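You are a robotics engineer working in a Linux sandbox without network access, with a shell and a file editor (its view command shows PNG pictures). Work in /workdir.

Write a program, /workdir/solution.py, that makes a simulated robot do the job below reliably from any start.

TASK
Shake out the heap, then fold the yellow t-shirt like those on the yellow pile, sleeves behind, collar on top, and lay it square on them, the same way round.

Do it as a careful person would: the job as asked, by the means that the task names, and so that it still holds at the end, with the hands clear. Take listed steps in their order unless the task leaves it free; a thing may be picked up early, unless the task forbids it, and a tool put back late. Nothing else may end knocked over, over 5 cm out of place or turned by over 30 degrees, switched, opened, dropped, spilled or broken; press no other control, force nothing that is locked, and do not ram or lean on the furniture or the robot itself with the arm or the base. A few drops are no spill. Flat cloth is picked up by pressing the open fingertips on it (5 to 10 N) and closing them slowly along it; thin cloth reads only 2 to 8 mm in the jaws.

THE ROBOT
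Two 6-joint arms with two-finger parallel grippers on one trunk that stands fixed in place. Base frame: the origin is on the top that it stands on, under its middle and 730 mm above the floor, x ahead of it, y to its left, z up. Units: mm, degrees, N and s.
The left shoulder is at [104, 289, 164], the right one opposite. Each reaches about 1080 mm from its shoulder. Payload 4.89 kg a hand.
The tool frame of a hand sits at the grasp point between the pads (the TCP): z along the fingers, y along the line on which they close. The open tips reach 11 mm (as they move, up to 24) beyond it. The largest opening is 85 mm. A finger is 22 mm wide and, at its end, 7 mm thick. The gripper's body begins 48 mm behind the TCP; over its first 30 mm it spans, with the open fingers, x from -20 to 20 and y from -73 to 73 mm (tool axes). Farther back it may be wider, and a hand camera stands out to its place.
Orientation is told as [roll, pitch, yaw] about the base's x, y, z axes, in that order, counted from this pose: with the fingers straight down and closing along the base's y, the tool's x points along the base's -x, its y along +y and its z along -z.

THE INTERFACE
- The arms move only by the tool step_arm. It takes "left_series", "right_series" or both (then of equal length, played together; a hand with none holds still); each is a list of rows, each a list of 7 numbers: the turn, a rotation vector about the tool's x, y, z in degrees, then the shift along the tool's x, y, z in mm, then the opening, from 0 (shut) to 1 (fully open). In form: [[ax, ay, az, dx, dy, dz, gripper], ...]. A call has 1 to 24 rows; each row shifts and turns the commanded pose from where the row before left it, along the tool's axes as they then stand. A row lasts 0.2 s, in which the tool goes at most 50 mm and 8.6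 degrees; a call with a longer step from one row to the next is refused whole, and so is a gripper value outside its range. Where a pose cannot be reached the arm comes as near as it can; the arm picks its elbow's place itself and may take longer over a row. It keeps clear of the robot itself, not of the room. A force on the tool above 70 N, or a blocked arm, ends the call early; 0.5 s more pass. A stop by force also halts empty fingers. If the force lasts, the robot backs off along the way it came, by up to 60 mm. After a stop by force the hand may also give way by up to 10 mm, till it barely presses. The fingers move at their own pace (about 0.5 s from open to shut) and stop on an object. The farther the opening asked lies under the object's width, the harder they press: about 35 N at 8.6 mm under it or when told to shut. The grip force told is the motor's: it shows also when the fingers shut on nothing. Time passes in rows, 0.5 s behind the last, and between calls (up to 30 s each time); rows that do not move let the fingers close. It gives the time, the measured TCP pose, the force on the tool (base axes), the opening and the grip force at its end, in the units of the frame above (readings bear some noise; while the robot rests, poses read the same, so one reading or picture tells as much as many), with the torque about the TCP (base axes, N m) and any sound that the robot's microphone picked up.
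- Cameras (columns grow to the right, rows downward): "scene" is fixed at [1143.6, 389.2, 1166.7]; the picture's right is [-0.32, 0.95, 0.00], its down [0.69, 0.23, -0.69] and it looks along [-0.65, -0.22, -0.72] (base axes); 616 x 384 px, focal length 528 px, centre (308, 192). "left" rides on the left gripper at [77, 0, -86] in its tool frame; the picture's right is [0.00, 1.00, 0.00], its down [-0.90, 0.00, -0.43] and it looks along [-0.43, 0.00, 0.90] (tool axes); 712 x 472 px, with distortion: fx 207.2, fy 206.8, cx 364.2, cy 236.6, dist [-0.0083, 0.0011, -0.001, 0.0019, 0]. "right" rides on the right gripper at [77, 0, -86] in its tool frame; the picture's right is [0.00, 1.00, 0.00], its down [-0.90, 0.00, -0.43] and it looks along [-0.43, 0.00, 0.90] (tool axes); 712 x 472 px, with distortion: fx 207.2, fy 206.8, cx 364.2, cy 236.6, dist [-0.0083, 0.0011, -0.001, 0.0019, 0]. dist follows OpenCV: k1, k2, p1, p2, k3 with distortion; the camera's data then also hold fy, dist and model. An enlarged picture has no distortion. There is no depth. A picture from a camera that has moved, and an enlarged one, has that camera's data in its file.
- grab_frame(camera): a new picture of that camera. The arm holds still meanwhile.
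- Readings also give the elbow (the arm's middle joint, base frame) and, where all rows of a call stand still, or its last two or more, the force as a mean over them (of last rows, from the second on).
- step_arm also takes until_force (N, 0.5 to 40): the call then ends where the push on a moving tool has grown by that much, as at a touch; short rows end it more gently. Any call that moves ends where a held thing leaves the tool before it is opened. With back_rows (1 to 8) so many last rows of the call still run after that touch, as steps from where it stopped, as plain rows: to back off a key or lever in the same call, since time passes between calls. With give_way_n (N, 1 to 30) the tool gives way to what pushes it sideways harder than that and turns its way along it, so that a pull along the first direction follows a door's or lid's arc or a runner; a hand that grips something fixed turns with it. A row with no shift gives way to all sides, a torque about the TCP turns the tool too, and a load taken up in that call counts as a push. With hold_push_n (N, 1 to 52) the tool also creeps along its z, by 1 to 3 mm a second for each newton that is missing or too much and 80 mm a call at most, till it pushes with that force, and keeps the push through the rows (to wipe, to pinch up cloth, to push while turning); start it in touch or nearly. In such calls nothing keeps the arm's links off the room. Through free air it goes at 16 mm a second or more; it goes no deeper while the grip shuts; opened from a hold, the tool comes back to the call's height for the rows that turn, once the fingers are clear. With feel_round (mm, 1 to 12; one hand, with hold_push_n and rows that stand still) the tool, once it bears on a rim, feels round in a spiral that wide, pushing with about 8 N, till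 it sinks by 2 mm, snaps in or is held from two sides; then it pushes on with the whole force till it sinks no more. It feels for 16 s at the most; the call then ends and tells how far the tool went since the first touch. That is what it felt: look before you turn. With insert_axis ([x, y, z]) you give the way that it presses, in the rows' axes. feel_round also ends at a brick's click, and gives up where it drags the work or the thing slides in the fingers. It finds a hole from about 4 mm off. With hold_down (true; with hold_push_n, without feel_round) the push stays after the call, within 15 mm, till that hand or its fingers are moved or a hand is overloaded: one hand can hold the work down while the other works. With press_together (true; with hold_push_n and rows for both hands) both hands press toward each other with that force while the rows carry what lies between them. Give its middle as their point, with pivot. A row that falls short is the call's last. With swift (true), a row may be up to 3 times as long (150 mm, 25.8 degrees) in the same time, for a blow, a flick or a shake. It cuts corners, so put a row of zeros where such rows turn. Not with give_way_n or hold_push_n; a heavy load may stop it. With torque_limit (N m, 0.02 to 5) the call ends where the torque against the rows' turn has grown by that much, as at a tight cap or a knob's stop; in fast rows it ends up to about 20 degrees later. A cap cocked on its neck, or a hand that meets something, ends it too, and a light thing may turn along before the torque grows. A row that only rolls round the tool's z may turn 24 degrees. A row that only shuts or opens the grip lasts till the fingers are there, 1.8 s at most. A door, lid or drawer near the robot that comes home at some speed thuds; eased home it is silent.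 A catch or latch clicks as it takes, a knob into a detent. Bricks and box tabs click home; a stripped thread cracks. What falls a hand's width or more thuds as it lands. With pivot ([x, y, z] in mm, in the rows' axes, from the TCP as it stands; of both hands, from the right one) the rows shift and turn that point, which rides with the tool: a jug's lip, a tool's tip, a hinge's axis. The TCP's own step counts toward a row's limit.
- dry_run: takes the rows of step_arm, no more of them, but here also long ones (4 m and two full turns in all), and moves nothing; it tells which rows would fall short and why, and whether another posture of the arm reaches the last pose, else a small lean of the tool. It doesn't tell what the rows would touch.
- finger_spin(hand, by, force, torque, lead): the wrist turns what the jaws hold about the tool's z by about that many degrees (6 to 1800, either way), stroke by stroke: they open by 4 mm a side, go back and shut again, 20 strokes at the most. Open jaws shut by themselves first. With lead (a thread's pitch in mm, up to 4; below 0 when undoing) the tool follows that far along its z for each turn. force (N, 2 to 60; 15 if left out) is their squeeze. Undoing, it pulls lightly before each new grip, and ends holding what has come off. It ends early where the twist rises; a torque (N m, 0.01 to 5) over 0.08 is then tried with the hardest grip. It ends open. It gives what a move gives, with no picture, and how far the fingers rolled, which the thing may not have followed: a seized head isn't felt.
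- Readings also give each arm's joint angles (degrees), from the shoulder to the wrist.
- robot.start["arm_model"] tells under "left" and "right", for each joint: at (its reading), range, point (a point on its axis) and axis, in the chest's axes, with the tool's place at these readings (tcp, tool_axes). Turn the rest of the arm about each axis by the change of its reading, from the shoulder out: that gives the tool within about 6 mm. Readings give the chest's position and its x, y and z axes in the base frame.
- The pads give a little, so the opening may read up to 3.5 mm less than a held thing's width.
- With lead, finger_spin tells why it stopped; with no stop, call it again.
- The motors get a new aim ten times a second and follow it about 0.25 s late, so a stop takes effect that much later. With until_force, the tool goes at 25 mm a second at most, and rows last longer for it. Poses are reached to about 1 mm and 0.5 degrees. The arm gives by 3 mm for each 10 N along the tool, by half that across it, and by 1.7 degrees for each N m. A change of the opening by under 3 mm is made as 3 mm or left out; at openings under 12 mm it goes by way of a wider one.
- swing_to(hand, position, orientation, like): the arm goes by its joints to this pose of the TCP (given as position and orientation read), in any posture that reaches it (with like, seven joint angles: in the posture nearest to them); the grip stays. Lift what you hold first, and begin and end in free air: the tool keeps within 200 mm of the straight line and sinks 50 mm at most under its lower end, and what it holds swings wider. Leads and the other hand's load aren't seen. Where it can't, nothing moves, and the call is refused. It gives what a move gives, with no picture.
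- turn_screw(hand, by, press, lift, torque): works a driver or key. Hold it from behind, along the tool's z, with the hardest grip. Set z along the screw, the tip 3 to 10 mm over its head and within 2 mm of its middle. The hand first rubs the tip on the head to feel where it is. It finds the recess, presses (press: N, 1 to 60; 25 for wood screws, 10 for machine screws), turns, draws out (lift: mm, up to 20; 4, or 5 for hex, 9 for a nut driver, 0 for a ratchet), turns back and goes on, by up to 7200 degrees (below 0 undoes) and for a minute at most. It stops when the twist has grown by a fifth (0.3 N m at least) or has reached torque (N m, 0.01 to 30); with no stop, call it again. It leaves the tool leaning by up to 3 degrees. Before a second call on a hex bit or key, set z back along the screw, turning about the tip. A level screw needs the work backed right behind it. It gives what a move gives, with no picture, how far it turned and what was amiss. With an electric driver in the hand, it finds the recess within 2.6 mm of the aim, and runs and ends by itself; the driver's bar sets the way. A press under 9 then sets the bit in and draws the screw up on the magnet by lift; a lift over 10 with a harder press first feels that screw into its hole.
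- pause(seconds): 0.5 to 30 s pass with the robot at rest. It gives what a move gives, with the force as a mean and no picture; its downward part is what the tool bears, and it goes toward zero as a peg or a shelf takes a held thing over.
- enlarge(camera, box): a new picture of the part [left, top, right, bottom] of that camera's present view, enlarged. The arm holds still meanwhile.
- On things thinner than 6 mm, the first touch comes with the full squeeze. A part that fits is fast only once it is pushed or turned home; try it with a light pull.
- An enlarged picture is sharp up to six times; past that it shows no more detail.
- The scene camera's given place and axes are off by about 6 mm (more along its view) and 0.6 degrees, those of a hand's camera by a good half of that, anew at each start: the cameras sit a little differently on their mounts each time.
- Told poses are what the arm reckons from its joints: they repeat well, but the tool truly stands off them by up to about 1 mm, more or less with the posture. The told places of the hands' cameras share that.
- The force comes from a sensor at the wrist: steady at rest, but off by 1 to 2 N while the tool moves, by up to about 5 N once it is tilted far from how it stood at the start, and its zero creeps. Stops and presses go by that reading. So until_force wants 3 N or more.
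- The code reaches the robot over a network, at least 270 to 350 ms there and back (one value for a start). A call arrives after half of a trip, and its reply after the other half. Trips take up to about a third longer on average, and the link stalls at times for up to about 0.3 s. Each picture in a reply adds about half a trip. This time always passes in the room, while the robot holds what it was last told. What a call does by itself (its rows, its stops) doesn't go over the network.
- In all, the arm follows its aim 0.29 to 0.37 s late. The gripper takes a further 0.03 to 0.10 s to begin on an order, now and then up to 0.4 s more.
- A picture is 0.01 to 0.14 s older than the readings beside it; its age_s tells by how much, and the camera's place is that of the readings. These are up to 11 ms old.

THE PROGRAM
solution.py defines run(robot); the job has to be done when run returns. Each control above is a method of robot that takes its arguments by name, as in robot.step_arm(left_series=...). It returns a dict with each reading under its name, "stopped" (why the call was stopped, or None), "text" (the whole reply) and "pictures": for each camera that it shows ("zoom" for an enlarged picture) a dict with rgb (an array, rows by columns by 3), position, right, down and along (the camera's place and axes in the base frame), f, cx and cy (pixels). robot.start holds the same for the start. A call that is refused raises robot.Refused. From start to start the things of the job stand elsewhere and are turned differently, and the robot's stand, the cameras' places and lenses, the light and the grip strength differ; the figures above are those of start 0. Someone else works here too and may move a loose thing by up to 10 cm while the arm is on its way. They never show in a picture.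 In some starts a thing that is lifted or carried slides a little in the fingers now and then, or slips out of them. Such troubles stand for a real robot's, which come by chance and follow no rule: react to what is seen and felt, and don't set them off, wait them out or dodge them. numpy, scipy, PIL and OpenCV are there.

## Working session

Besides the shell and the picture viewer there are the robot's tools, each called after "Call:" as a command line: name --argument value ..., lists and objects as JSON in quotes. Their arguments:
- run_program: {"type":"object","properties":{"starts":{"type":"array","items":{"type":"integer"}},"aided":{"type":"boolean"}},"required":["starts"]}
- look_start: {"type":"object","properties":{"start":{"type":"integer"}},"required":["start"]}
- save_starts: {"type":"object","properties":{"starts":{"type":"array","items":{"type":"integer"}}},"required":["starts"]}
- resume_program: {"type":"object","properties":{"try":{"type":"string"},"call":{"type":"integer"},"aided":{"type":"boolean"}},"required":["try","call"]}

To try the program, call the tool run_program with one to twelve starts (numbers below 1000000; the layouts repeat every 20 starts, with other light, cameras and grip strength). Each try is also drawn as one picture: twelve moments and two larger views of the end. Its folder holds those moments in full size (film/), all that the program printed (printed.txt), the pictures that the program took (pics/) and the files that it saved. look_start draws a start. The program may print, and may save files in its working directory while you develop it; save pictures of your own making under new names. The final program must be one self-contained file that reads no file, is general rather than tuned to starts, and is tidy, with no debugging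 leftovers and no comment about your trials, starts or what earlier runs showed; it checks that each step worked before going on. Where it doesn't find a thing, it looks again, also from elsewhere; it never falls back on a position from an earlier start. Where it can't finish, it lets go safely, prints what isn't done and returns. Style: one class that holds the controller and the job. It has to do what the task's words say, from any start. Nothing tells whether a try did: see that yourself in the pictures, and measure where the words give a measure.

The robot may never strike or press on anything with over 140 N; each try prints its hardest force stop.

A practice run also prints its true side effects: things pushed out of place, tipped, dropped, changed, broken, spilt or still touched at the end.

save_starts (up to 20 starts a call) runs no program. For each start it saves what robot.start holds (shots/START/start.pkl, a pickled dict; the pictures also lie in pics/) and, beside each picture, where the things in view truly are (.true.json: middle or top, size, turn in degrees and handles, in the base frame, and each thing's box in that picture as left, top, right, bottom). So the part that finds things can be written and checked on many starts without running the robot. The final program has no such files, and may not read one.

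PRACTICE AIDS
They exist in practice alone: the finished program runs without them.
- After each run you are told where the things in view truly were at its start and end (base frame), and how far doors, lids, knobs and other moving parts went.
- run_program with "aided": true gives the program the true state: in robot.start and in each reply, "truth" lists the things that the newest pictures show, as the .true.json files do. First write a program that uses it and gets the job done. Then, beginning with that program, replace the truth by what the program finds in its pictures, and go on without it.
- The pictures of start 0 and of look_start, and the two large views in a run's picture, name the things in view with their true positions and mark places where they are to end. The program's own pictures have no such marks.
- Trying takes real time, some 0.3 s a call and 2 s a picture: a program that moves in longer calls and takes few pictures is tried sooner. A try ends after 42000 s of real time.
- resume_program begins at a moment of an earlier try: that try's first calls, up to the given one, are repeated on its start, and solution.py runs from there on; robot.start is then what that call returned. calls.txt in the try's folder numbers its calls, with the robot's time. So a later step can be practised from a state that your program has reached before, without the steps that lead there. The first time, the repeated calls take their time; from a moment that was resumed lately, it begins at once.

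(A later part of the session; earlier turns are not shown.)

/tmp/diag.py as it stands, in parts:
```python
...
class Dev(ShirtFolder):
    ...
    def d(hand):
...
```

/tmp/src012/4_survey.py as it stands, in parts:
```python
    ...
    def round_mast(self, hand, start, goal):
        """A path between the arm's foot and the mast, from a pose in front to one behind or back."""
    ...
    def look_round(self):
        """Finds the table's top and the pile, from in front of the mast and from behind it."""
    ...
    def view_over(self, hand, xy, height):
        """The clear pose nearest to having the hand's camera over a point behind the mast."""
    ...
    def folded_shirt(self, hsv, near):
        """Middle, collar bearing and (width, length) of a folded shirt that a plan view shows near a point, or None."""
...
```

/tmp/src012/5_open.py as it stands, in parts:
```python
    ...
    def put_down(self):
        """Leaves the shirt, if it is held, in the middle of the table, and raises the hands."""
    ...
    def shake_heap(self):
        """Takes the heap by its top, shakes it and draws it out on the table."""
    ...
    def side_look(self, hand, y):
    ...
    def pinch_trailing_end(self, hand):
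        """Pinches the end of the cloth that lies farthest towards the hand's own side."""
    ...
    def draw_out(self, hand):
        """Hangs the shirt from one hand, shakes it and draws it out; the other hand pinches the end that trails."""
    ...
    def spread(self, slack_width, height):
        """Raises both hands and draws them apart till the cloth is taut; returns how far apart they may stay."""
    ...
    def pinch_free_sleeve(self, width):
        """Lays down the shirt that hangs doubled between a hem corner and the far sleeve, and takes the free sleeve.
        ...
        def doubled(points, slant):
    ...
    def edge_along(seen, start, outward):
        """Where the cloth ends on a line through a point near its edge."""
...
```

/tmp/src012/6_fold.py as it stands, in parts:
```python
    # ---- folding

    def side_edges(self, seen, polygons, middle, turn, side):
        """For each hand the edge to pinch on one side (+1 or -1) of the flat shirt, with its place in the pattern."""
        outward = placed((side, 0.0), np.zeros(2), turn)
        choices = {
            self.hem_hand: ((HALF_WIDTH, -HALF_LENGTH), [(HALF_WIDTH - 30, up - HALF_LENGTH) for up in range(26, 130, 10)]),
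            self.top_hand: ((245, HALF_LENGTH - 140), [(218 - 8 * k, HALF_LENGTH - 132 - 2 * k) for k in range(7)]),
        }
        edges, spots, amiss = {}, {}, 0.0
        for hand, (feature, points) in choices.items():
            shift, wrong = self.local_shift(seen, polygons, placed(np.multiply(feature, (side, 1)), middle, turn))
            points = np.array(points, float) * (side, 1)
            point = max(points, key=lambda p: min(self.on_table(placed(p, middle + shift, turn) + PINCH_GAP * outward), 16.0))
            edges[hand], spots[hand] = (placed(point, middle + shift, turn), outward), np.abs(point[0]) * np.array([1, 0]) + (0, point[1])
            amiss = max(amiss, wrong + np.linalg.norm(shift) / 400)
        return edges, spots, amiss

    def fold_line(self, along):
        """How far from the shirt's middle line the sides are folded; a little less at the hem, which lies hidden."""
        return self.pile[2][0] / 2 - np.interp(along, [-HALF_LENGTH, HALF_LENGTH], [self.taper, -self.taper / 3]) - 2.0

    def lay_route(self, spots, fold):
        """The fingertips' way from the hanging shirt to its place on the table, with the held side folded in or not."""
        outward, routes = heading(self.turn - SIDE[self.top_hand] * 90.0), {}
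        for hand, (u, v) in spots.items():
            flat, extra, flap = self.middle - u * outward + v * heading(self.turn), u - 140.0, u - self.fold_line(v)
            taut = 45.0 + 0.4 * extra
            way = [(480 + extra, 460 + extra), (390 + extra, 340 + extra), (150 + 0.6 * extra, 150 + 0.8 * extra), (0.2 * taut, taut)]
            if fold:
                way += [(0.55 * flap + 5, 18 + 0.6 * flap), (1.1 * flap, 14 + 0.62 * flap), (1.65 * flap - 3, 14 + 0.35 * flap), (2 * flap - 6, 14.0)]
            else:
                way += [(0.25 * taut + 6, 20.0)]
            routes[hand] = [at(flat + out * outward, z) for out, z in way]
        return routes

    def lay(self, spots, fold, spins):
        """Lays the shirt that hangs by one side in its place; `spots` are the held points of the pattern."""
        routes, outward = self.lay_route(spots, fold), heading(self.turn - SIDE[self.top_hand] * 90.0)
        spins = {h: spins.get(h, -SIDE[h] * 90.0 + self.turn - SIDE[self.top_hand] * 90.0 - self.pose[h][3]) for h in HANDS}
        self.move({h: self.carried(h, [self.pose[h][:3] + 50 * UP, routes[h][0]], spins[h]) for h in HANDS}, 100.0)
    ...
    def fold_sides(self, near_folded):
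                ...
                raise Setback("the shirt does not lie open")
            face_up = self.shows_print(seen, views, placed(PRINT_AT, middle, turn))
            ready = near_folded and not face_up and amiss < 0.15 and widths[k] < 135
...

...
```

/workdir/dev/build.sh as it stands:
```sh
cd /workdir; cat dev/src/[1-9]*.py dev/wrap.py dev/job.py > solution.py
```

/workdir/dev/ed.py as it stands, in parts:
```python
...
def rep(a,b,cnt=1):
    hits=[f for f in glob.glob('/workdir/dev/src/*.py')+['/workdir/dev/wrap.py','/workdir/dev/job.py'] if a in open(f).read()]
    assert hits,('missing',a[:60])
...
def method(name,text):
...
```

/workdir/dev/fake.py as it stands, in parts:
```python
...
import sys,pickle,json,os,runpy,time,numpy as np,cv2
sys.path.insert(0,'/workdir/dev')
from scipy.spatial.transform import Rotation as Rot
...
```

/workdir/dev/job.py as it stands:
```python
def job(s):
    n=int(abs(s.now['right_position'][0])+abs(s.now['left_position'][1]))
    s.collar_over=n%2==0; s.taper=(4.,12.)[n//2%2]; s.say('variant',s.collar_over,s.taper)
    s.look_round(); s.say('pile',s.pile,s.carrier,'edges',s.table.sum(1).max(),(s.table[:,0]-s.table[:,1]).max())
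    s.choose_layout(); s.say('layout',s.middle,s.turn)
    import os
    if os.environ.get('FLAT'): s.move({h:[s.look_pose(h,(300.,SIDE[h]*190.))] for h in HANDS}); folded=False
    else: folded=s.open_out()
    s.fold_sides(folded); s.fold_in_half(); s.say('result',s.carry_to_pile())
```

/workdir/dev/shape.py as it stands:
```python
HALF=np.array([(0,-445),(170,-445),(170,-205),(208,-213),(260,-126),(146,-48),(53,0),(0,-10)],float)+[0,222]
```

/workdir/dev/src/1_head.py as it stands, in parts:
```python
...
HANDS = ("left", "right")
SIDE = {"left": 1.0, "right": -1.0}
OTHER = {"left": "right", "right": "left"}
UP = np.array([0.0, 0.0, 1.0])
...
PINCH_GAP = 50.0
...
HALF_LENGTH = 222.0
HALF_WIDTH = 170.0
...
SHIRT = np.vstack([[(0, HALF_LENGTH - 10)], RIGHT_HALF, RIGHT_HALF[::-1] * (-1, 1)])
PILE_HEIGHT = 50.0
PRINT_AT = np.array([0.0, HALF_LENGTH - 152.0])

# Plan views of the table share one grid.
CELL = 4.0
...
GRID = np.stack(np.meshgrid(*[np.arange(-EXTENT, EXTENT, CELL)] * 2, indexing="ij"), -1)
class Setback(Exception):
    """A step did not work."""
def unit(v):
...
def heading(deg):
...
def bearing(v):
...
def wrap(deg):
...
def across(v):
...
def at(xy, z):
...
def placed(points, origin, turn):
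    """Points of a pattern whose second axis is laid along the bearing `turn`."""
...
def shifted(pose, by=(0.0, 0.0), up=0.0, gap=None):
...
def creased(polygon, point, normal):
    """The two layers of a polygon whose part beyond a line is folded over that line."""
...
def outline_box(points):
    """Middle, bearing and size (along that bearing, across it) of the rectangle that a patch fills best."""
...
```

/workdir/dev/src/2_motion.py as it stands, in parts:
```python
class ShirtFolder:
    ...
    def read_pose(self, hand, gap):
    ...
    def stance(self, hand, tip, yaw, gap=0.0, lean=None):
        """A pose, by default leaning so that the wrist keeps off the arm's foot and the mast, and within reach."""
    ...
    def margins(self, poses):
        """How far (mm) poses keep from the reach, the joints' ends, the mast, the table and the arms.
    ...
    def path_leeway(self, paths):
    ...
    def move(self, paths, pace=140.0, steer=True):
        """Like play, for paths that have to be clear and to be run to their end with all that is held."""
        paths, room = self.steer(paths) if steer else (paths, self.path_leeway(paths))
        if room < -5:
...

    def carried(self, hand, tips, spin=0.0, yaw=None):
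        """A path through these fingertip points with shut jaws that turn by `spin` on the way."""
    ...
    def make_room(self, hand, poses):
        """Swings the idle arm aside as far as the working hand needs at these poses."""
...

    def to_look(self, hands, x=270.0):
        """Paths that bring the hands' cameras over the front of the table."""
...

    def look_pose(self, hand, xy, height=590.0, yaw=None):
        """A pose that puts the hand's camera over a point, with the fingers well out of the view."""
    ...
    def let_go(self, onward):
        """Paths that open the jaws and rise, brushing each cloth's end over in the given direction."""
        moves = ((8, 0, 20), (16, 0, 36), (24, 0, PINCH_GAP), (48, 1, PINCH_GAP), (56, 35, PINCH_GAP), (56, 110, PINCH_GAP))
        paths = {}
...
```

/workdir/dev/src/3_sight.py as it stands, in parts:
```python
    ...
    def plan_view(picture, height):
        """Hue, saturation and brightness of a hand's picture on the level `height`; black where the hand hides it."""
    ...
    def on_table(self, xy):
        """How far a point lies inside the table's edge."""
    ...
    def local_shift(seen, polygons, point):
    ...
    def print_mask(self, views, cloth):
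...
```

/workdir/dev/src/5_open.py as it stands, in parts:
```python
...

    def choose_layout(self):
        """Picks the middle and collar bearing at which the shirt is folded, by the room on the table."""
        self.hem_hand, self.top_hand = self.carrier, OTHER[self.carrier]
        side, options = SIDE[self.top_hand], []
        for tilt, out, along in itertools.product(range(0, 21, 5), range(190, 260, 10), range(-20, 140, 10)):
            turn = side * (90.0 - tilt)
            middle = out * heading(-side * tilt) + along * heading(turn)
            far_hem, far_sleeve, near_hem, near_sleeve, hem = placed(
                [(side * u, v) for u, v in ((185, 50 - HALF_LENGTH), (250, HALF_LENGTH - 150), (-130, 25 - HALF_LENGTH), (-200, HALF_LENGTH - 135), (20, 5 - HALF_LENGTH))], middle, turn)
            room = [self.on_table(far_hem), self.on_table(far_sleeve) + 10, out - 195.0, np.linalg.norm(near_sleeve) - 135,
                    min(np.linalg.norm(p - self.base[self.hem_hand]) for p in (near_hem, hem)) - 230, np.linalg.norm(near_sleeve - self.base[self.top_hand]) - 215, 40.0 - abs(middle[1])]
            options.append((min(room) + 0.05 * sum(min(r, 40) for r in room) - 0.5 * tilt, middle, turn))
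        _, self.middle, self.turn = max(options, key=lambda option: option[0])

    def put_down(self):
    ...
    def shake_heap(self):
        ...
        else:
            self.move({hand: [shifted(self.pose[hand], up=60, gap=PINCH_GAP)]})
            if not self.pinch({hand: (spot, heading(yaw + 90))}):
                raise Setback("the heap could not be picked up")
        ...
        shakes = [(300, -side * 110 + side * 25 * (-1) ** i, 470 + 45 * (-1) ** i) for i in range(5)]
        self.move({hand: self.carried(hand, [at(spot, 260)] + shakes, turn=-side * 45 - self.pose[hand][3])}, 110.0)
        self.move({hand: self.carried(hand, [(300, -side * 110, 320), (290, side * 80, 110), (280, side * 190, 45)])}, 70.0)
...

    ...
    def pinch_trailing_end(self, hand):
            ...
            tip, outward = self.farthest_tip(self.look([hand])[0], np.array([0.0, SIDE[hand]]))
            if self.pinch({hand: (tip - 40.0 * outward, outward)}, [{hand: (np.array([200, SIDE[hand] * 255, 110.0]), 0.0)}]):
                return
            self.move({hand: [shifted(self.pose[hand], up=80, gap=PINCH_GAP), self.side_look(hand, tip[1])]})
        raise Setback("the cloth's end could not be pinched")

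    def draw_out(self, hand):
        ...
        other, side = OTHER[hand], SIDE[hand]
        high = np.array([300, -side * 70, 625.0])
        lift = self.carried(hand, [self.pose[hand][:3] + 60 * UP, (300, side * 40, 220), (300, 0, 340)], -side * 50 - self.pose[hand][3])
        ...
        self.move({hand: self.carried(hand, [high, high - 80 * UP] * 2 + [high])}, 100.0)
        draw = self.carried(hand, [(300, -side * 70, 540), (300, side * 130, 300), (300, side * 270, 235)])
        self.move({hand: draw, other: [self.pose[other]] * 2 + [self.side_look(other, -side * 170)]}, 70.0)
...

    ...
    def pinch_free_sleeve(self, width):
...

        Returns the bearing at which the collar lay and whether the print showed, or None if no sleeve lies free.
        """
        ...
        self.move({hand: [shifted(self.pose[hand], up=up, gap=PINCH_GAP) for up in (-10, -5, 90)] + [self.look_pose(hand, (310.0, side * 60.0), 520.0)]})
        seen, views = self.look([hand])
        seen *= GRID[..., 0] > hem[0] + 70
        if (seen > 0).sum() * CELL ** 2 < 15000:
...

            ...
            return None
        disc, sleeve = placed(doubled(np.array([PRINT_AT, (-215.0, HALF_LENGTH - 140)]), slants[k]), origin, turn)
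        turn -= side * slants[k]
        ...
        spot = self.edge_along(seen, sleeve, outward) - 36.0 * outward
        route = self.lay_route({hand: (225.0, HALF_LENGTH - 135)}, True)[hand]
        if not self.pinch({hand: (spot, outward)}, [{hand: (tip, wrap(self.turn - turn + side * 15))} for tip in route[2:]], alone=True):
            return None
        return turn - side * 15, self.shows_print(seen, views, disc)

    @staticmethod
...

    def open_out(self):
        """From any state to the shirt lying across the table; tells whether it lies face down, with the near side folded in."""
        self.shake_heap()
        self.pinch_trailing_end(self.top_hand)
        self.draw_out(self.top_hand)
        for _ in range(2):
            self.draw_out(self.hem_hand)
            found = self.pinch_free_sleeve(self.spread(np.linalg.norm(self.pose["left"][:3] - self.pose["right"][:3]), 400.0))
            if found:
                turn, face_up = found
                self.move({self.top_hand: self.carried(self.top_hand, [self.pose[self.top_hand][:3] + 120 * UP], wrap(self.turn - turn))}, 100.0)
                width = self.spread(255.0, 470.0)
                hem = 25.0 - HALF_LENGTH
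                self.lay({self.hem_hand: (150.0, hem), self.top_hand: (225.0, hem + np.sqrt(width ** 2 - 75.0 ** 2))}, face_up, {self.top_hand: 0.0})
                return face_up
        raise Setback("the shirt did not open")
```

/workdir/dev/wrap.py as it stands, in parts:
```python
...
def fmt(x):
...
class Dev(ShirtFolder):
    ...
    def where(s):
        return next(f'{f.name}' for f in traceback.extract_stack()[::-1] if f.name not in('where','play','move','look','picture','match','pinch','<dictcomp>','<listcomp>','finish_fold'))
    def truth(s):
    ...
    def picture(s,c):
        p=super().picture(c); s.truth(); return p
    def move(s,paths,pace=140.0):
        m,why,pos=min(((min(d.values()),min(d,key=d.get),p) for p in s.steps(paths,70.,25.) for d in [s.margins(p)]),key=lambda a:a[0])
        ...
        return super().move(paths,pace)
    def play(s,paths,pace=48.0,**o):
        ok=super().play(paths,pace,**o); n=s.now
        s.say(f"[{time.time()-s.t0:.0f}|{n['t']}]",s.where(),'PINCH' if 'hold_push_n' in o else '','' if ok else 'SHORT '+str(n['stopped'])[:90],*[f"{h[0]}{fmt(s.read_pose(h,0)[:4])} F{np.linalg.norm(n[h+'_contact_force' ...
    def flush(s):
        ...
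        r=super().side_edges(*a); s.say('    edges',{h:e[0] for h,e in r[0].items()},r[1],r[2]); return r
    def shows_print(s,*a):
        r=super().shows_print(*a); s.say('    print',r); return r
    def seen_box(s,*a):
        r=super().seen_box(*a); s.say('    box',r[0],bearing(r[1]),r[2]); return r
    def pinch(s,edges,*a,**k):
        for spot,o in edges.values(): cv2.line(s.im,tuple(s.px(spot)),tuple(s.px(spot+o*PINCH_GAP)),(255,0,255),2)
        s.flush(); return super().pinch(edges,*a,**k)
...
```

```bash
cd /workdir/dev; cat > /tmp/e2.py <<'EOF'
import sys; sys.path.insert(0,'/workdir/dev')
from ed import *
method('pinch','''
    def pinch(self, *plans, spin=0.0, height=6.0):
        """Pinches up cloth by the plan that the arms can follow best; tells whether its hands hold cloth.

        A plan gives for each hand the spot of one fingertip, the direction to the other one, which sweeps
        the cloth up to it, and the points that the hand has to reach later, turning by `spin`.
        """
        choices = []
        for plan in plans:
            if min(self.on_table(spot + out * outward) for spot, outward, _ in plan.values() for out in (0.0, PINCH_GAP)) < 12:
                raise Setback("the cloth lies too near the table's edge")
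            for quarters in itertools.product((-90.0, 90.0), repeat=len(plan)):
                paths, fuss = {}, 0.0
                for (h, (spot, outward, later)), quarter in zip(plan.items(), quarters):
                    over = self.stance(h, at(spot + outward * PINCH_GAP / 2, height), bearing(outward) + quarter, PINCH_GAP, (0.0, 0.0))
                    paths[h] = [shifted(over, up=up) for up in (110, 50, 18, 4, 0)] + self.carried(h, later, spin, over[3])
                    fuss += 0.02 * abs(over[3] - self.pose[h][3])
                choices.append((fuss - min(self.path_leeway(paths), 16.0), paths, plan))
        tried = []
        for _, paths, plan in sorted(choices, key=lambda choice: choice[0]):
            tried.append((*self.steer(paths), plan))
            if tried[-1][1] >= 8:
                break
        paths, _, plan = max(tried, key=lambda found: found[1])
        down = {h: [pose for pose in path if pose[6] > 0] for h, path in paths.items()}
        self.move(down, steer=False)
        gaps = [PINCH_GAP] * 4 + list(np.arange(PINCH_GAP - 11, 5, -11)) + [0.0]
        self.play({h: [shifted(down[h][-1], plan[h][1] * (gap - PINCH_GAP) / 2, gap=gap) for gap in gaps] for h in plan}, hold_push_n=7.0)
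        if all(map(self.holds, plan)):
            return plan
        self.move({h: [shifted(self.pose[h], up=up, gap=PINCH_GAP) for up in (3, 6, 9, 100)] for h in plan})
        return None
''')
rep("tells whether its hands hold cloth.","returns that plan if it worked.")
method('choose_layout','''
    def choose_layout(self):
        """Picks the middle and collar bearing at which the shirt is folded, by the room on the table."""
        self.hem_hand, self.top_hand = self.carrier, OTHER[self.carrier]
        side, options = SIDE[self.top_hand], []
        for tilt, x, y in itertools.product(range(0, 16, 5), range(180, 240, 10), range(-40, 50, 10)):
            middle, turn = np.array([x, y], float), side * (90.0 - tilt)
            spots = np.array([(190, 26 - HALF_LENGTH), (262, HALF_LENGTH - 132), (-125, 26 - HALF_LENGTH), (-125, HALF_LENGTH - 56)])
            far_hem, far_sleeve, near_hem, near_top = placed(spots * (side, 1), middle, turn)
            room = [self.on_table(far_hem), self.on_table(far_sleeve), x - 165.0,
                    np.linalg.norm(near_hem - self.base[self.hem_hand]) - 190, np.linalg.norm(near_top - self.base[self.top_hand]) - 190]
            options.append((min(room) + 0.05 * sum(room) - 0.8 * tilt - 0.2 * abs(y), middle, turn))
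        _, self.middle, self.turn = max(options, key=lambda option: option[0])
''')
rep('''            self.move({hand: [shifted(self.pose[hand], up=60, gap=PINCH_GAP)]})
            if not self.pinch({hand: (spot, heading(yaw + 90))}):''','''            self.move({hand: [shifted(self.pose[hand], up=60, gap=PINCH_GAP)]})
            if not self.pinch({hand: (spot, heading(yaw + 90), [at(spot, 200.0)])}):''')
rep("turn=-side * 45 - self.pose[hand][3]","-side * 45 - self.pose[hand][3]")
rep('''            if self.pinch({hand: (tip - 40.0 * outward, outward)}, [{hand: (np.array([200, SIDE[hand] * 255, 110.0]), 0.0)}]):
                return
            self.move({hand: [shifted(self.pose[hand], up=80, gap=PINCH_GAP), self.side_look(hand, tip[1])]})
''','''            if self.pinch({hand: (tip - 40.0 * outward, outward, [(200, SIDE[hand] * 255, 110)])}):
                return
            self.move({hand: [self.side_look(hand, tip[1] + SIDE[hand] * 100)]})
''')
rep('''        high = np.array([300, -side * 70, 625.0])''','''        high = np.array([300, -side * 150, 625.0])''')
rep('''[(300, -side * 70, 540), (300, side * 130, 300), (300, side * 270, 235)]''','''[(300, -side * 190, 560), (300, -side * 40, 440), (300, side * 270, 270)]''')
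rep('''        route = self.lay_route({hand: (225.0, HALF_LENGTH - 135)}, True)[hand]
        if not self.pinch({hand: (spot, outward)}, [{hand: (tip, wrap(self.turn - turn + side * 15))} for tip in route[2:]], alone=True):
            return None
        return turn - side * 15, self.shows_print(seen, views, disc)
''','''        spin = wrap(self.turn - turn + side * 15)
        if not self.pinch({hand: (spot, outward, [at(spot, 120), (440, side * 150, 470), (110, side * 160, 60)])}, spin=spin):
            return None
        return spin
''')
rep('''        Returns the bearing at which the collar lay and whether the print showed, or None if no sleeve lies free.''','''        Returns how far that sleeve has to be turned, or None if no sleeve lies free.''')
rep('''        seen, views = self.look([hand])
        seen *=''','''        seen, _ = self.look([hand])
        seen *=''')
rep('''        disc, sleeve = placed(doubled(np.array([PRINT_AT, (-215.0, HALF_LENGTH - 140)]), slants[k]), origin, turn)''','''        sleeve = placed(doubled(np.array([-215.0, HALF_LENGTH - 140]), slants[k]), origin, turn)''')
rep('''PRINT_AT = np.array([0.0, HALF_LENGTH - 152.0])
''','')
method('shows_print','''
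    def shows_print(self, seen, views):
        inside = cv2.erode(np.uint8(seen > 0), np.ones((7, 7), np.uint8)) > 0
        return self.print_mask(views, inside).sum() * CELL ** 2 > 1500
''')
method('open_out','''
    def open_out(self):
        """From any state to the shirt lying open across the table."""
        self.shake_heap()
        self.pinch_trailing_end(self.top_hand)
        self.draw_out(self.top_hand)
        for _ in range(2):
            self.draw_out(self.hem_hand)
            spin = self.pinch_free_sleeve(self.spread(np.linalg.norm(self.pose["left"][:3] - self.pose["right"][:3]), 400.0))
            if spin is not None:
                break
        else:
            raise Setback("the shirt did not open")
        side = SIDE[self.top_hand]
        self.move({self.top_hand: self.carried(self.top_hand, [self.pose[self.top_hand][:3] + 120 * UP], spin)}, 100.0)
        width = self.spread(255.0, 470.0)
        routes = {}
        for hand, along, hang in ((self.hem_hand, 0.0, 0.0), (self.top_hand, width, 55.0)):
            end = np.array([100.0, self.middle[1] + side * (along - HALF_LENGTH + 55.0)])
            routes[hand] = [at(end + (out, 0.0), z) for out, z in ((440, 480 + hang), (360, 360 + hang), (130, 165 + hang), (0, 70 + hang), (0, 22))]
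        self.lay(routes, {self.hem_hand: -SIDE[self.hem_hand] * 90.0 - self.pose[self.hem_hand][3], self.top_hand: 0.0}, np.zeros(2))

    def lay(self, routes, spins, onward):
        """Lays down the shirt that hangs from both hands, its lower end first."""
        self.move({h: self.carried(h, [self.pose[h][:3] + 50 * UP, routes[h][0]], spins[h]) for h in HANDS}, 100.0)
        self.move({h: self.carried(h, routes[h][1:]) for h in HANDS}, 60.0)
        self.release({h: onward for h in HANDS})

    def release(self, onward):
        """Lets go and brings the cameras back over the table."""
        paths = self.let_go(onward)
        self.move({h: path[:5] for h, path in paths.items()}, 48.0)
        self.move({h: paths.get(h, [self.pose[h]])[-1:] + [self.look_pose(h, (290.0, SIDE[h] * 190.0))] for h in HANDS})
''')
open('/workdir/dev/src/6_fold.py','w').write('''    # ---- folding

    def far_side(self, turn):
        """The direction across the shirt that leads away from the robot."""
        return heading(turn - SIDE[self.top_hand] * 90.0)

    def turn_over(self, seen, polygons, middle, turn):
        """Lifts the shirt along the fold line of its far side and lays it on its other face, with that side on top."""
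        outward, along, fold = self.far_side(turn), heading(turn), self.pile[2][0] / 2
        shift, _ = self.local_shift(seen, polygons, middle + HALF_WIDTH * outward - HALF_LENGTH * along)
        hem = self.edge_along(seen, middle + shift + fold * outward - HALF_LENGTH * along, -along)
        inset = max(range(26, 120, 8), key=lambda up: min(self.on_table(hem + up * along + PINCH_GAP / 2 * outward), 14.0))
        flank = self.edge_along(seen, middle + HALF_WIDTH * outward - 25.0 * along, outward)
        top = middle + (fold + np.clip((flank - middle) @ outward - HALF_WIDTH, -15, 15)) * outward + (HALF_LENGTH - 24) * along
        ridges = {self.hem_hand: hem + inset * along, self.top_hand: self.edge_along(seen, top, along) - 32.0 * along}
        span = np.linalg.norm(ridges["left"] - ridges["right"]) + 9.0
        goal, plan = self.far_side(self.turn), {}
        for hand, up in ((self.hem_hand, 0.0), (self.top_hand, span)):
            end = self.middle + (PINCH_GAP / 2 - fold) * goal + (inset + up - HALF_LENGTH) * heading(self.turn)
            route = [at(end + out * goal, z) for out, z in ((410, 390), (335, 280), (125, 125), (22, 42), (0, 13))]
            plan[hand] = (ridges[hand] - PINCH_GAP / 2 * outward, outward, route)
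        spin = wrap(self.turn - turn)
        if not self.pinch(plan, spin=spin):
            return False
        self.lay({h: plan[h][2] for h in HANDS}, {h: spin for h in HANDS}, -goal)
        return True

    def fold_far_side(self, seen, polygons, middle, turn):
        """Folds the far side in by its sleeve and its hem, so that the shirt is as wide as the pile."""
        outward, along = self.far_side(turn), heading(turn)
        stations = np.arange(-170.0, 171.0, 34.0)
        near = [(self.edge_along(seen, middle + v * along - 90.0 * outward, -outward) - middle) @ outward for v in stations]
        near_edge = np.polyfit(stations, near, 1)
        choices = {
            self.hem_hand: ((HALF_WIDTH, -HALF_LENGTH), [(HALF_WIDTH - 30, up - HALF_LENGTH) for up in range(26, 130, 10)]),
            self.top_hand: ((245, HALF_LENGTH - 140), [(208 - 8 * k, HALF_LENGTH - 120 + 2 * k) for k in range(7)]),
        }
        plan, axes = {}, np.array([outward, along])
        for hand, (feature, points) in choices.items():
            shift, _ = self.local_shift(seen, polygons, middle + feature @ axes)
            spot = max(middle + shift + points @ axes, key=lambda p: min(self.on_table(p + PINCH_GAP * outward), 14.0))
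            u, v = axes @ (spot - middle)
            flap = u - np.polyval(near_edge, v) - self.pile[2][0]
            way = [(0.15 * flap, 16 + 0.3 * flap), (0.55 * flap, 16 + 0.6 * flap), (1.1 * flap, 14 + 0.62 * flap), (1.65 * flap - 3, 16 + 0.35 * flap), (2 * flap - 8, 17.0)]
            plan[hand] = (spot, outward, [at(spot - back * outward, z) for back, z in way])
        if not self.pinch(plan):
            return False
        self.move({h: self.carried(h, plan[h][2]) for h in HANDS}, 40.0)
        self.release({h: -outward for h in HANDS})
        return True

    def fold_sides(self):
        """Turns the shirt over till it lies face down with the near side folded in, then folds the far side in."""
        side = SIDE[self.top_hand]
        widths = np.append(np.arange(76.0, 175.0, 8.0), [200.0, 230.0, 259.0])
        shapes = [creased(SHIRT, np.array([-side * width, 0.0]), np.array([-side, 0.0])) for width in widths]
        turned_from = None
        for _ in range(5):
            self.move({h: [self.look_pose(h, (290.0, SIDE[h] * 190.0))] for h in HANDS if self.pose[h][2] < 400})
            seen, views = self.look(HANDS)
            k, middle, turn, amiss = self.match(seen, shapes, self.turn + np.arange(-18.0, 19.0, 9.0))
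            if amiss > 0.3:
                raise Setback("the shirt does not lie open")
            face = "front" if turned_from == "back" or self.shows_print(seen, views) else "back"
            lying = (seen, [placed(layer, middle, turn) for layer in shapes[k]], middle, turn)
            if face == "back" and turned_from == "front" and amiss < 0.13 and abs(widths[k] - self.pile[2][0] / 2) < 26:
                if self.fold_far_side(*lying):
                    return
            elif self.turn_over(*lying):
                turned_from = face
        raise Setback("the sides could not be folded in")

    def seen_box(self, seen, turn):
        """Middle, lengthwise direction and (width, length) of the folded cloth, whose length lies about along `turn`."""
        middle, angle, size = outline_box(GRID[seen > 0])
        k = max(range(4), key=lambda quarter: heading(angle + 90 * quarter) @ heading(turn))
        return middle, heading(angle + 90 * k), size if k % 2 else size[::-1]

    def fold_in_half(self):
        """Lays the shoulders on the hem."""
        seen, _ = self.look(HANDS)
        middle, along, (width, length) = self.seen_box(seen, self.turn)
        if width > self.pile[2][0] + 90 or length < 330:
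            raise Setback("the sides are not folded in")
        grips = []
        for beside in (-74.0, 74.0):
            line = middle + beside * across(along)
            spot = self.edge_along(seen, line + along * length / 2, along) - 38.0 * along
            goal = line + along * (length - (spot - line) @ along - length)
            span = np.linalg.norm(goal - spot)
            arc = ((0.03, 0.08), (0.2, 0.26), (0.5, 0.36), (0.78, 0.24), (0.95, 0.08), (1.0, 0.0))
            grips.append((spot, along, [at(spot + (goal - spot) * share, 20 + span * rise) for share, rise in arc]))
        plan = self.pinch(dict(zip(HANDS, grips)), dict(zip(HANDS, grips[::-1])))
        if not plan:
            raise Setback("the shoulders could not be pinched")
        self.move({h: self.carried(h, plan[h][2]) for h in HANDS}, 48.0)
        self.release({h: -along for h in HANDS})

    # ---- onto the pile

    def carry_to_pile(self):
        hand = self.carrier
        seen, _ = self.look(HANDS, 15.0)
        middle, along, (_, length) = self.seen_box(seen, self.turn)
        spot = self.edge_along(seen, middle + along * length / 2, along) - 32.0 * along
        centre, collar, size = self.pile
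        way, hang = -heading(collar), length - 32.0
        goal = centre + way * (length / 2 - 32.0)
        spin = wrap(collar - bearing(-along) + SIDE[hand] * 90.0) - SIDE[hand] * 90.0
        route = [at(goal - way * hang * back, PILE_HEIGHT + 18 + hang * rise) for back, rise in ((1.25, 1.2), (1.05, 0.98), (0.6, 0.72), (0.25, 0.42), (0.06, 0.15), (0.0, 0.0))]
        lift = [at(spot - along * hang * back, 20 + hang * rise) for back, rise in ((0.03, 0.25), (0.15, 0.7), (0.4, 1.1), (0.5, 1.5))]
        self.make_room(hand, [self.stance(hand, at(spot, z), bearing(along) + 90.0) for z in (10.0, 110.0)])
        if not self.pinch({hand: (spot, along, [lift[-1], route[0], route[-1]])}, spin=spin, height=14.0):
            raise Setback("the folded shirt could not be pinched")
        self.move({hand: self.carried(hand, lift)}, 48.0)
        over = self.carried(hand, route[:1], spin)[0]
        self.move({hand: self.round_mast(hand, self.pose[hand], shifted(over, up=20))}, 60.0)
        self.move({hand: self.carried(hand, route)}, 40.0)
        self.move(self.let_go({hand: way}), 48.0)

    def tow_to_pile(self):
        hand, side = self.carrier, SIDE[self.carrier]
        seen, _ = self.look(HANDS, 15.0)
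        middle, along, (width, length) = self.seen_box(seen, self.turn)
        centre, collar, _ = self.pile
        inset = np.array([length / 2 - 26.0, width / 2 - 26.0])
        slant, reach = bearing(inset), np.linalg.norm(inset)
        gate = self.base[hand] * 0.465
        lanes = bearing(across(gate) * side), collar + 180.0 - side * slant
        spin = wrap(lanes[0] + side * slant - bearing(along))
        staged, way = gate - (reach + 60.0) * heading(lanes[0]), heading(bearing(along) + spin)
        plan = {}
        for h, sign in ((hand, -side), (OTHER[hand], side)):
            outward = unit(along + sign * across(along))
            end = staged + inset[0] * way + sign * inset[1] * across(way)
            route = [at(end - back * way, z) for back, z in ((150, 170), (70, 90), (20, 40), (0, 20))]
            plan[h] = (middle + inset[0] * along + sign * inset[1] * across(along), outward, route)
        if not self.pinch(plan, spin=spin, height=14.0):
            raise Setback("the folded shirt could not be pinched")
        self.move({h: self.carried(h, [self.pose[h][:3] + (0, 0, 90) - at(along, 0) * 20, plan[h][2][0] + 70 * UP], spin) for h in HANDS}, 48.0)
        self.move({h: self.carried(h, plan[h][2]) for h in HANDS}, 40.0)
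        other = OTHER[hand]
        self.move({other: self.let_go({other: (0, 0)})[other] + [self.look_pose(other, (250.0, -side * 0.0), 520.0)]})
        self.picture(other)
        tail = 1.5 * reach
        ends = gate, centre + (reach - tail) * heading(lanes[1])
        pull = np.linalg.norm(ends[1] - ends[0]) / 3
        knots = np.array([ends[0], ends[0] + pull * heading(lanes[0]), ends[1] - pull * heading(lanes[1]), ends[1]])
        path, yaw = [], self.pose[hand][3]
        steps = [(gate - back * heading(lanes[0]), heading(lanes[0])) for back in (220.0, 150.0, 75.0)]
        for t in np.linspace(0, 1, 9):
            point = np.array([(1 - t) ** 3, 3 * t * (1 - t) ** 2, 3 * t * t * (1 - t), t ** 3]) @ knots
            steps.append((point, unit(np.array([(1 - t) ** 2, 2 * t * (1 - t), t * t]) @ np.diff(knots, axis=0))))
        for point, tangent in steps:
            tip = point + tail * tangent
            z = np.interp(np.linalg.norm(tip - centre), [200, 270], [PILE_HEIGHT + 22, 25])
            path += self.carried(hand, [at(tip, z)], wrap(bearing(tangent) - lanes[0]), yaw)
        self.move({hand: path}, 40.0)
        self.move(self.let_go({hand: heading(lanes[1])}), 48.0)

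    def check_pile(self):
        self.move({self.carrier: [self.view_over(self.carrier, self.pile[0], 500.0)]})
        return self.folded_shirt(self.plan_view(self.picture(self.carrier), PILE_HEIGHT + 20), self.pile[0])
''')
rep("goal = line + along * (length - (spot - line) @ along - length)","goal = line - along * ((spot - line) @ along)")
rep('''        paths, room = self.steer(paths) if steer''','''        if not paths:
            return
        paths, room = self.steer(paths) if steer''')
EOF
python3 /tmp/e2.py
python3 - <<'EOF'
import re
s=open('/workdir/dev/wrap.py').read()
a=s.index('    def move('); b=s.index('    def play(')
s=s[:a]+'''    def why(s,paths):
        return min(((float(d[k].min()),' '.join(k),p) for p in s.steps(paths,70.,25.) for d in [s.margins(p)] for k in d),key=lambda a:a[0])
    def steer(s,paths):
        t=time.process_time(); r=super().steer(paths)
        if r[1]<6: s.say('   path',s.where(),s.why(r[0]),f'{time.process_time()-t:.1f}s')
        return r
'''+s[b:]
s=s.replace("'finish_fold')","'release','lay','steer')").replace("fmt(s.read_pose(h,0)[:4])","fmt(s.read_pose(h,0)[:6])")
a=s.index('    def side_edges('); b=s.index('    def shows_print(')
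s=s[:a]+s[b:]
s=s.replace("s.say('    print',r)","s.say('    print',r,int(s.print_mask(a[1],cv2.erode(np.uint8(a[0]>0),np.ones((7,7),np.uint8))>0).sum()*16))")
s=s.replace("def pinch(s,edges,*a,**k):\n        for spot,o in edges.values()","def pinch(s,edges,*a,**k):\n        for spot,o,_ in edges.values()")
open('/workdir/dev/wrap.py','w').write(s)
open('/workdir/dev/job.py','w').write('''def job(s):
    import os
    n=int(abs(s.now['right_position'][0])+abs(s.now['left_position'][1])); tow=os.environ.get('TOW',str(n%2))=='1'; s.say('variant tow',tow)
    s.look_round(); s.say('pile',s.pile,s.carrier,'edges',s.table.sum(1).max(),(s.table[:,0]-s.table[:,1]).max())
    s.choose_layout(); s.say('layout',s.middle,s.turn)
    while True:
        try:
            if not os.environ.get('FLAT'): s.open_out()
            else: s.move({h:[s.look_pose(h,(290.,SIDE[h]*190.))] for h in HANDS})
            s.fold_sides(); s.fold_in_half(); break
        except Setback as e:
            s.say('SETBACK',e); s.put_down()
            if s.now['t']>125 or os.environ.get('FLAT'): return
    (s.tow_to_pile if tow else s.carry_to_pile)(); s.say('result',s.check_pile())
''')
EOF
sh build.sh; cd /workdir/dev; (FLAT=up TOW=0 python3 fake.py 0 2 &  FLAT=up TOW=1 python3 fake.py 10 3; wait); cat /tmp/fake/10/log.txt | cut -c1-220
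```

```text
0 sim 20s real 2s box [ 11. 440.] [535. 937.] []
2 sim 80s real 9s box [-105.  -76.] [160. 112.] []
10 sim 20s real 2s box [127. 400.] [655. 902.] []
3 sim 88s real 11s box [-103. -130.] [120. 155.] []
    truth [[378,-208,2],[40,-169,2],[501,91,2],[-10,151,2],[261,241,2]] open 0 top 2
variant tow True
[0|1.5] look_round   l[509,230,485,0,-4,0] F0 g85.0/0 r[509,-230,485,0,-4,0] F0 g85.0/0
[0|5.7] look_round   l[-144,211,485,-85,0,4] F0 g85.0/0 r[-144,-211,485,85,0,-4] F0 g85.0/0
[1|8.1] measure_pile   r[-516,-183,385,120,2,-3] F0 g85.0/0
[1|10.1] look_round   r[-144,-211,485,85,0,-4] F0 g85.0/0
[1|13.3] look_round   l[509,230,485,0,-4,0] F0 g85.0/0 r[509,-230,485,0,-4,0] F0 g85.0/0
pile ([-499,-241],-45,[205,226]) right edges 568 568
layout [180,20] 85
[1|14.6] job   l[359,190,475,0,-4,0] F0 g85.0/0 r[359,-190,475,0,-4,0] F0 g85.0/0
    view 1 fold_sides
    match (15,[235,28],84,0.02)
    print True 6976
SETBACK the cloth lies too near the table's edge
[2|17.0] put_down   l[359,190,481,0,-4,0] F0 g50.0/0
[2|18.5] put_down   r[359,-190,481,0,-4,0] F0 g50.0/0
[2|19.6] put_down   l[339,190,475,0,-4,0] F0 g85.0/0 r[339,-190,475,0,-4,0] F0 g85.0/0
```

```bash
cd /workdir/dev; cat > /tmp/e3.py <<'EOF'
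import sys; sys.path.insert(0,'/workdir/dev')
from ed import *
rep('''        inset = max(range(26, 120, 8), key=lambda up: min(self.on_table(hem + up * along + PINCH_GAP / 2 * outward), 14.0))
''','')
rep('''        ridges = {self.hem_hand: hem + inset * along, self.top_hand: self.edge_along(seen, top, along) - 32.0 * along}
''','''        ridges = {}
        for hand, edge, inward in ((self.hem_hand, hem + 26.0 * along, along), (self.top_hand, self.edge_along(seen, top, along) - 32.0 * along, -along)):
            ridges[hand] = max((edge + by * inward for by in range(0, 100, 6)), key=lambda p: min(self.on_table(p + PINCH_GAP / 2 * outward), 14.0))
        inset = (ridges[self.hem_hand] - hem) @ along
''')
EOF
python3 /tmp/e3.py; sh build.sh; cd /workdir/dev; (FLAT=up TOW=0 python3 fake.py 0 2 1 17 &  FLAT=up TOW=1 python3 fake.py 10 3 4 14; wait); cat /tmp/fake/3/log.txt | cut -c1-220 | tail -42; python3 views.py 260 'view*.png' /tmp/fake/{0,2,10,3}
```

```text
0 sim 82s real 9s box [-90. -60.] [129.  92.] []
2 sim 80s real 9s box [-105.  -76.] [160. 112.] []
1 sim 49s real 5s box [ 99. 458.] [477. 907.] []
17 sim 80s real 8s box [ -98. -133.] [125.  86.] []
10 sim 65s real 7s box [345. 618.] [537. 831.] ['path fold_in_half (-15,right joints,{l:[129,-210,55,-1,-36,1,50] r:[277,-215,62,179,-28,16,50]}) 0.0s']
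3 sim 88s real 9s box [-103. -130.] [120. 155.] []
4 sim 87s real 10s box [-109. -117.] [128. 208.] ['path tow_to_pile (-15,right joints,{l:[204,-58,20,3,0,0,0] r:[87,-187,20,273,29,-22,0]}) 0.2s', 'path tow_to_pile (-102,left joints,{l:[204,-58,20,183,-30,-34,0] r:[87,-187,20,93,-3,-23,0]}) 0.2s', 'path tow_to_pile (-102,left joints,{l:[204,-58,20,183,-30,-34,0] r:[87,-187,20,273,29,-22,0]}) 0.2s']
14 sim 83s real 11s box [-131. -159.] [117. 175.] ['path tow_to_pile (-7,right joints,{l:[391,-153,170,-37,0,0,0] r:[175,-309,170,233,3,-41,0]}) 0.2s', 'path tow_to_pile (-28,left joints,{l:[303,-32,20,171,-37,-26,0] r:[87,-187,20,81,-3,-23,0]}) 0.2s', 'path tow_to_pile (-28,left joints,{l:[303,-32,20,171,-37,-26,0] r:[87,-187,20,261,31,-13,0]}) 0.2s']
layout [230,0] 80
[1|14.8] job   l[359,190,475,0,-4,0] F0 g85.0/0 r[359,-190,475,0,-4,0] F0 g85.0/0
    view 1 fold_sides
    match (15,[234,29],83,0.02)
    print True 6976
[2|18.2] turn_over   r[310,-180,6,83,0,0] F0 g50.0/0 l[357,181,6,83,0,0] F0 g50.0/0
[2|20.9] turn_over PINCH  r[286,-177,2,83,0,0] F0 g4.0/0 l[332,184,2,83,0,0] F0 g4.0/0
[2|23.0] turn_over   l[589,116,390,80,13,-8] F0 g4.0/0 r[524,-251,390,80,0,0] F0 g4.0/0
[2|26.3] turn_over   l[185,188,13,80,-8,14] F0 g4.0/0 r[120,-180,13,80,-5,-20] F0 g4.0/0
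[2|28.2] turn_over   l[130,197,52,80,-8,14] F0 g50.0/0 r[65,-170,49,80,-5,-20] F0 g50.0/0
[2|30.1] turn_over   l[359,190,475,0,-4,0] F0 g85.0/0 r[359,-190,475,0,-4,0] F0 g85.0/0
    truth [[171,-206,2],[362,-245,2],[327,101,2],[516,47,2],[276,215,2]] open 0 top 26
    view 2 fold_sides
    match (1,[243,3],78,0.03)
    print False 0
[3|33.5] fold_far_side   r[361,-222,6,79,0,0] F0 g50.0/0 l[495,61,6,79,0,0] F0 g50.0/0
[3|36.2] fold_far_side PINCH  r[337,-217,2,79,0,0] F0 g4.0/0 l[471,66,2,78,0,0] F0 g4.0/0
[4|39.2] fold_far_side   l[288,103,17,79,0,0] F0 g4.0/0 r[313,-212,17,79,0,0] F0 g4.0/0
[4|41.1] fold_far_side   l[234,114,52,79,0,0] F0 g50.0/0 r[258,-201,52,79,0,0] F0 g50.0/0
[4|43.0] fold_far_side   l[359,190,475,0,-4,0] F0 g85.0/0 r[359,-190,475,0,-4,0] F0 g85.0/0
    truth [[171,-206,2],[271,-224,2],[327,101,2],[291,92,2],[276,215,2]] open 0 top 27
    view 3 fold_in_half
    box [253,-3] 80 [200,436]
[5|47.2] fold_in_half   l[216,212,6,-10,-12,2] F0 g50.0/0 r[360,180,6,170,-12,2] F0 g50.0/0
[5|49.9] fold_in_half PINCH  l[210,187,2,-10,-12,2] F0 g4.0/0 r[355,156,2,170,-12,2] F0 g4.0/0
[5|53.8] fold_in_half   l[149,-167,20,-10,0,0] F0 g4.0/0 r[296,-187,20,170,-16,3] F0 g4.0/0
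[5|56.3] fold_in_half   l[139,-222,55,-10,-35,6] F0 g50.0/0 r[286,-242,55,170,-51,9] F0 g50.0/0
[5|59.8] fold_in_half   l[359,190,475,0,-4,0] F0 g85.0/0 r[359,-190,475,0,-4,0] F0 g85.0/0
    truth [[171,-206,2],[369,-242,2],[290,-133,2],[208,-62,2],[208,-147,9]] open 0 top 34
    view 4 tow_to_pile
    box [254,-119] 83 [243,195]
[6|63.8] tow_to_pile   r[153,-16,14,38,-9,-7] F0 g50.0/0 l[378,-44,14,-52,-7,9] F0 g50.0/0
[6|66.5] tow_to_pile PINCH  r[166,-38,2,38,-9,-7] F0 g4.0/0 l[356,-57,2,-52,-7,9] F0 g4.0/0
[7|70.6] tow_to_pile   l[329,-158,240,0,-16,0] F0 g4.0/0 r[193,-293,240,90,-23,-6] F0 g4.0/0
[7|73.7] tow_to_pile   l[223,-52,20,0,0,0] F0 g4.0/0 r[87,-187,20,90,13,-7] F0 g4.0/0
[8|76.4] tow_to_pile   l[319,0,405,0,-4,0] F0 g85.0/0
    truth [[206,-304,2],[350,-164,2],[174,-299,2],[296,-148,17],[209,-269,3]] open 0 top 59
[8|83.8] tow_to_pile   r[-508,-267,72,89,0,0] F0 g4.0/0
[9|86.1] tow_to_pile   r[-563,-274,182,89,0,0] F0 g50.0/0
[9|87.4] check_pile   r[-424,-192,385,120,2,-3] F0 g85.0/0
    truth [[-370,-340,52],[-247,-269,76],[-358,-231,52],[-253,-184,2],[-341,-344,81]] open 0 top 103
result None
```

View /workdir/pics/a.png

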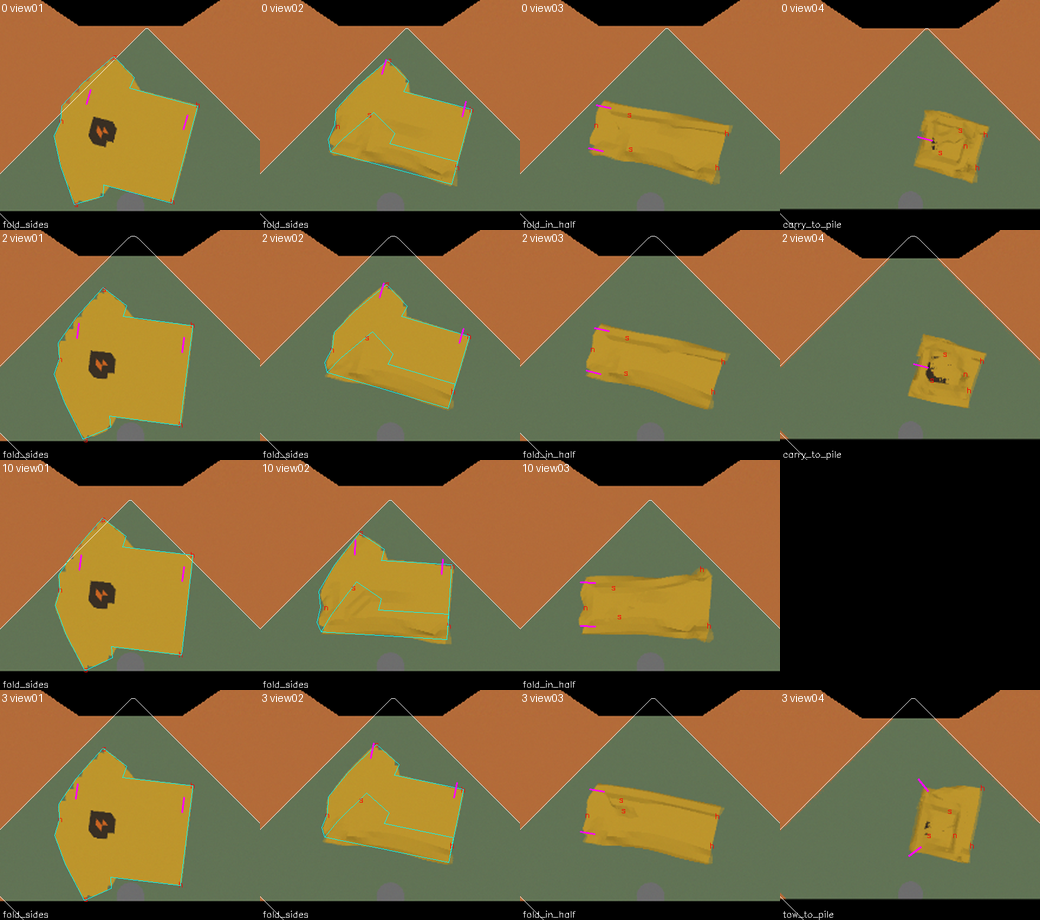

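```bash
cd /workdir/dev; tail -12 /tmp/fake/1/log.txt | cut -c1-200; cat > /tmp/e4.py <<'EOF'
import sys; sys.path.insert(0,'/workdir/dev')
from ed import *
rep('''        paths = self.let_go(onward)
        self.move({h: path[:5] for h, path in paths.items()}, 48.0)
        self.move({h: paths.get(h, [self.pose[h]])[-1:] + [self.look_pose(h, (290.0, SIDE[h] * 190.0))] for h in HANDS})
''','''        for share in (1.0, 0.5, 0.0):
            paths, room = self.steer(self.let_go({h: share * direction for h, direction in onward.items()}))
            if room > 0:
                break
        self.move(paths, 48.0, steer=False)
        self.move(self.to_look(HANDS))
''')
rep('''(56, 35, PINCH_GAP), (56, 110, PINCH_GAP))''','''(56, 30, PINCH_GAP), (50, 75, PINCH_GAP))''')
rep("def to_look(self, hands, x=270.0)","def to_look(self, hands, x=290.0)")
EOF
python3 /tmp/e4.py; sh build.sh; cd /workdir/dev; (FLAT=up TOW=0 python3 fake.py 10 1; TOW=0 python3 fake.py 0 2 5 &  TOW=1 python3 fake.py 10 3 4; wait) | cut -c1-700; grep SETBACK /tmp/fake/{0,2,5,10,3,4}/log.txt
```

```text
[3|34.3] fold_far_side   r[310,-234,6,74,0,0] F0 g50.0/0 l[464,33,6,74,0,0] F0 g50.0/0
[3|37.0] fold_far_side PINCH  r[286,-226,2,74,0,0] F0 g4.0/0 l[440,40,2,73,0,0] F0 g4.0/0
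[4|40.0] fold_far_side   l[265,92,17,73,0,0] F0 g4.0/0 r[254,-217,17,74,-8,-9] F0 g4.0/0
[4|41.9] fold_far_side   l[211,108,52,74,0,0] F0 g50.0/0 r[200,-201,54,74,-8,-9] F0 g50.0/0
[4|43.8] fold_far_side   l[359,190,475,0,-4,0] F0 g85.0/0 r[359,-190,475,0,-4,0] F0 g85.0/0
    truth [[115,-199,2],[221,-236,2],[304,89,2],[183,89,2],[269,202,2]] open 0 top 37
    view 3 fold_in_half
    box [214,-7] 77 [188,435]
SETBACK the cloth lies too near the table's edge
[4|46.2] put_down   l[359,190,481,0,-4,0] F0 g50.0/0
[4|47.7] put_down   r[359,-190,481,0,-4,0] F0 g50.0/0
[4|48.8] put_down   l[339,190,475,0,-4,0] F0 g85.0/0 r[339,-190,475,0,-4,0] F0 g85.0/0
10 sim 80s real 9s box [-100.  -71.] [146.  62.] ['path fold_in_half (-15,right joints,{l:[129,-210,50,-1,-36,1,50] r:[277,-215,57,179,-28,16,50]}) 0.0s', 'path fold_in_half (5,both arms,{l:[130,-182,50,-1,0,0,50] r:[278,-187,57,179,-4,16,50]}) 0.0s']
1 sim 48s real 5s box [ 99. 458.] [477. 907.] []
10 sim 140s real 16s box [382. 577.] [577. 781.] []
3 sim 248s real 31s box [-123. -122.] [157. 204.] []
4 sim 190s real 23s box [310. 599.] [508. 821.] []
0 sim 188s real 25s box [275. 579.] [454. 797.] []
2 sim 189s real 23s box [214. 540.] [395. 726.] []
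5 sim 190s real 25s box [341. 486.] [572. 704.] []
/tmp/fake/0/log.txt:SETBACK the shirt did not open
/tmp/fake/0/log.txt:SETBACK the shirt did not open
/tmp/fake/2/log.txt:SETBACK the shirt did not open
/tmp/fake/2/log.txt:SETBACK the shirt did not open
/tmp/fake/5/log.txt:SETBACK the shirt did not open
/tmp/fake/5/log.txt:SETBACK the shirt did not open
/tmp/fake/10/log.txt:SETBACK the shirt is not in view
/tmp/fake/10/log.txt:SETBACK the shirt did not open
/tmp/fake/3/log.txt:SETBACK the shirt did not open
/tmp/fake/4/log.txt:SETBACK the shirt did not open
/tmp/fake/4/log.txt:SETBACK the shirt did not open
```

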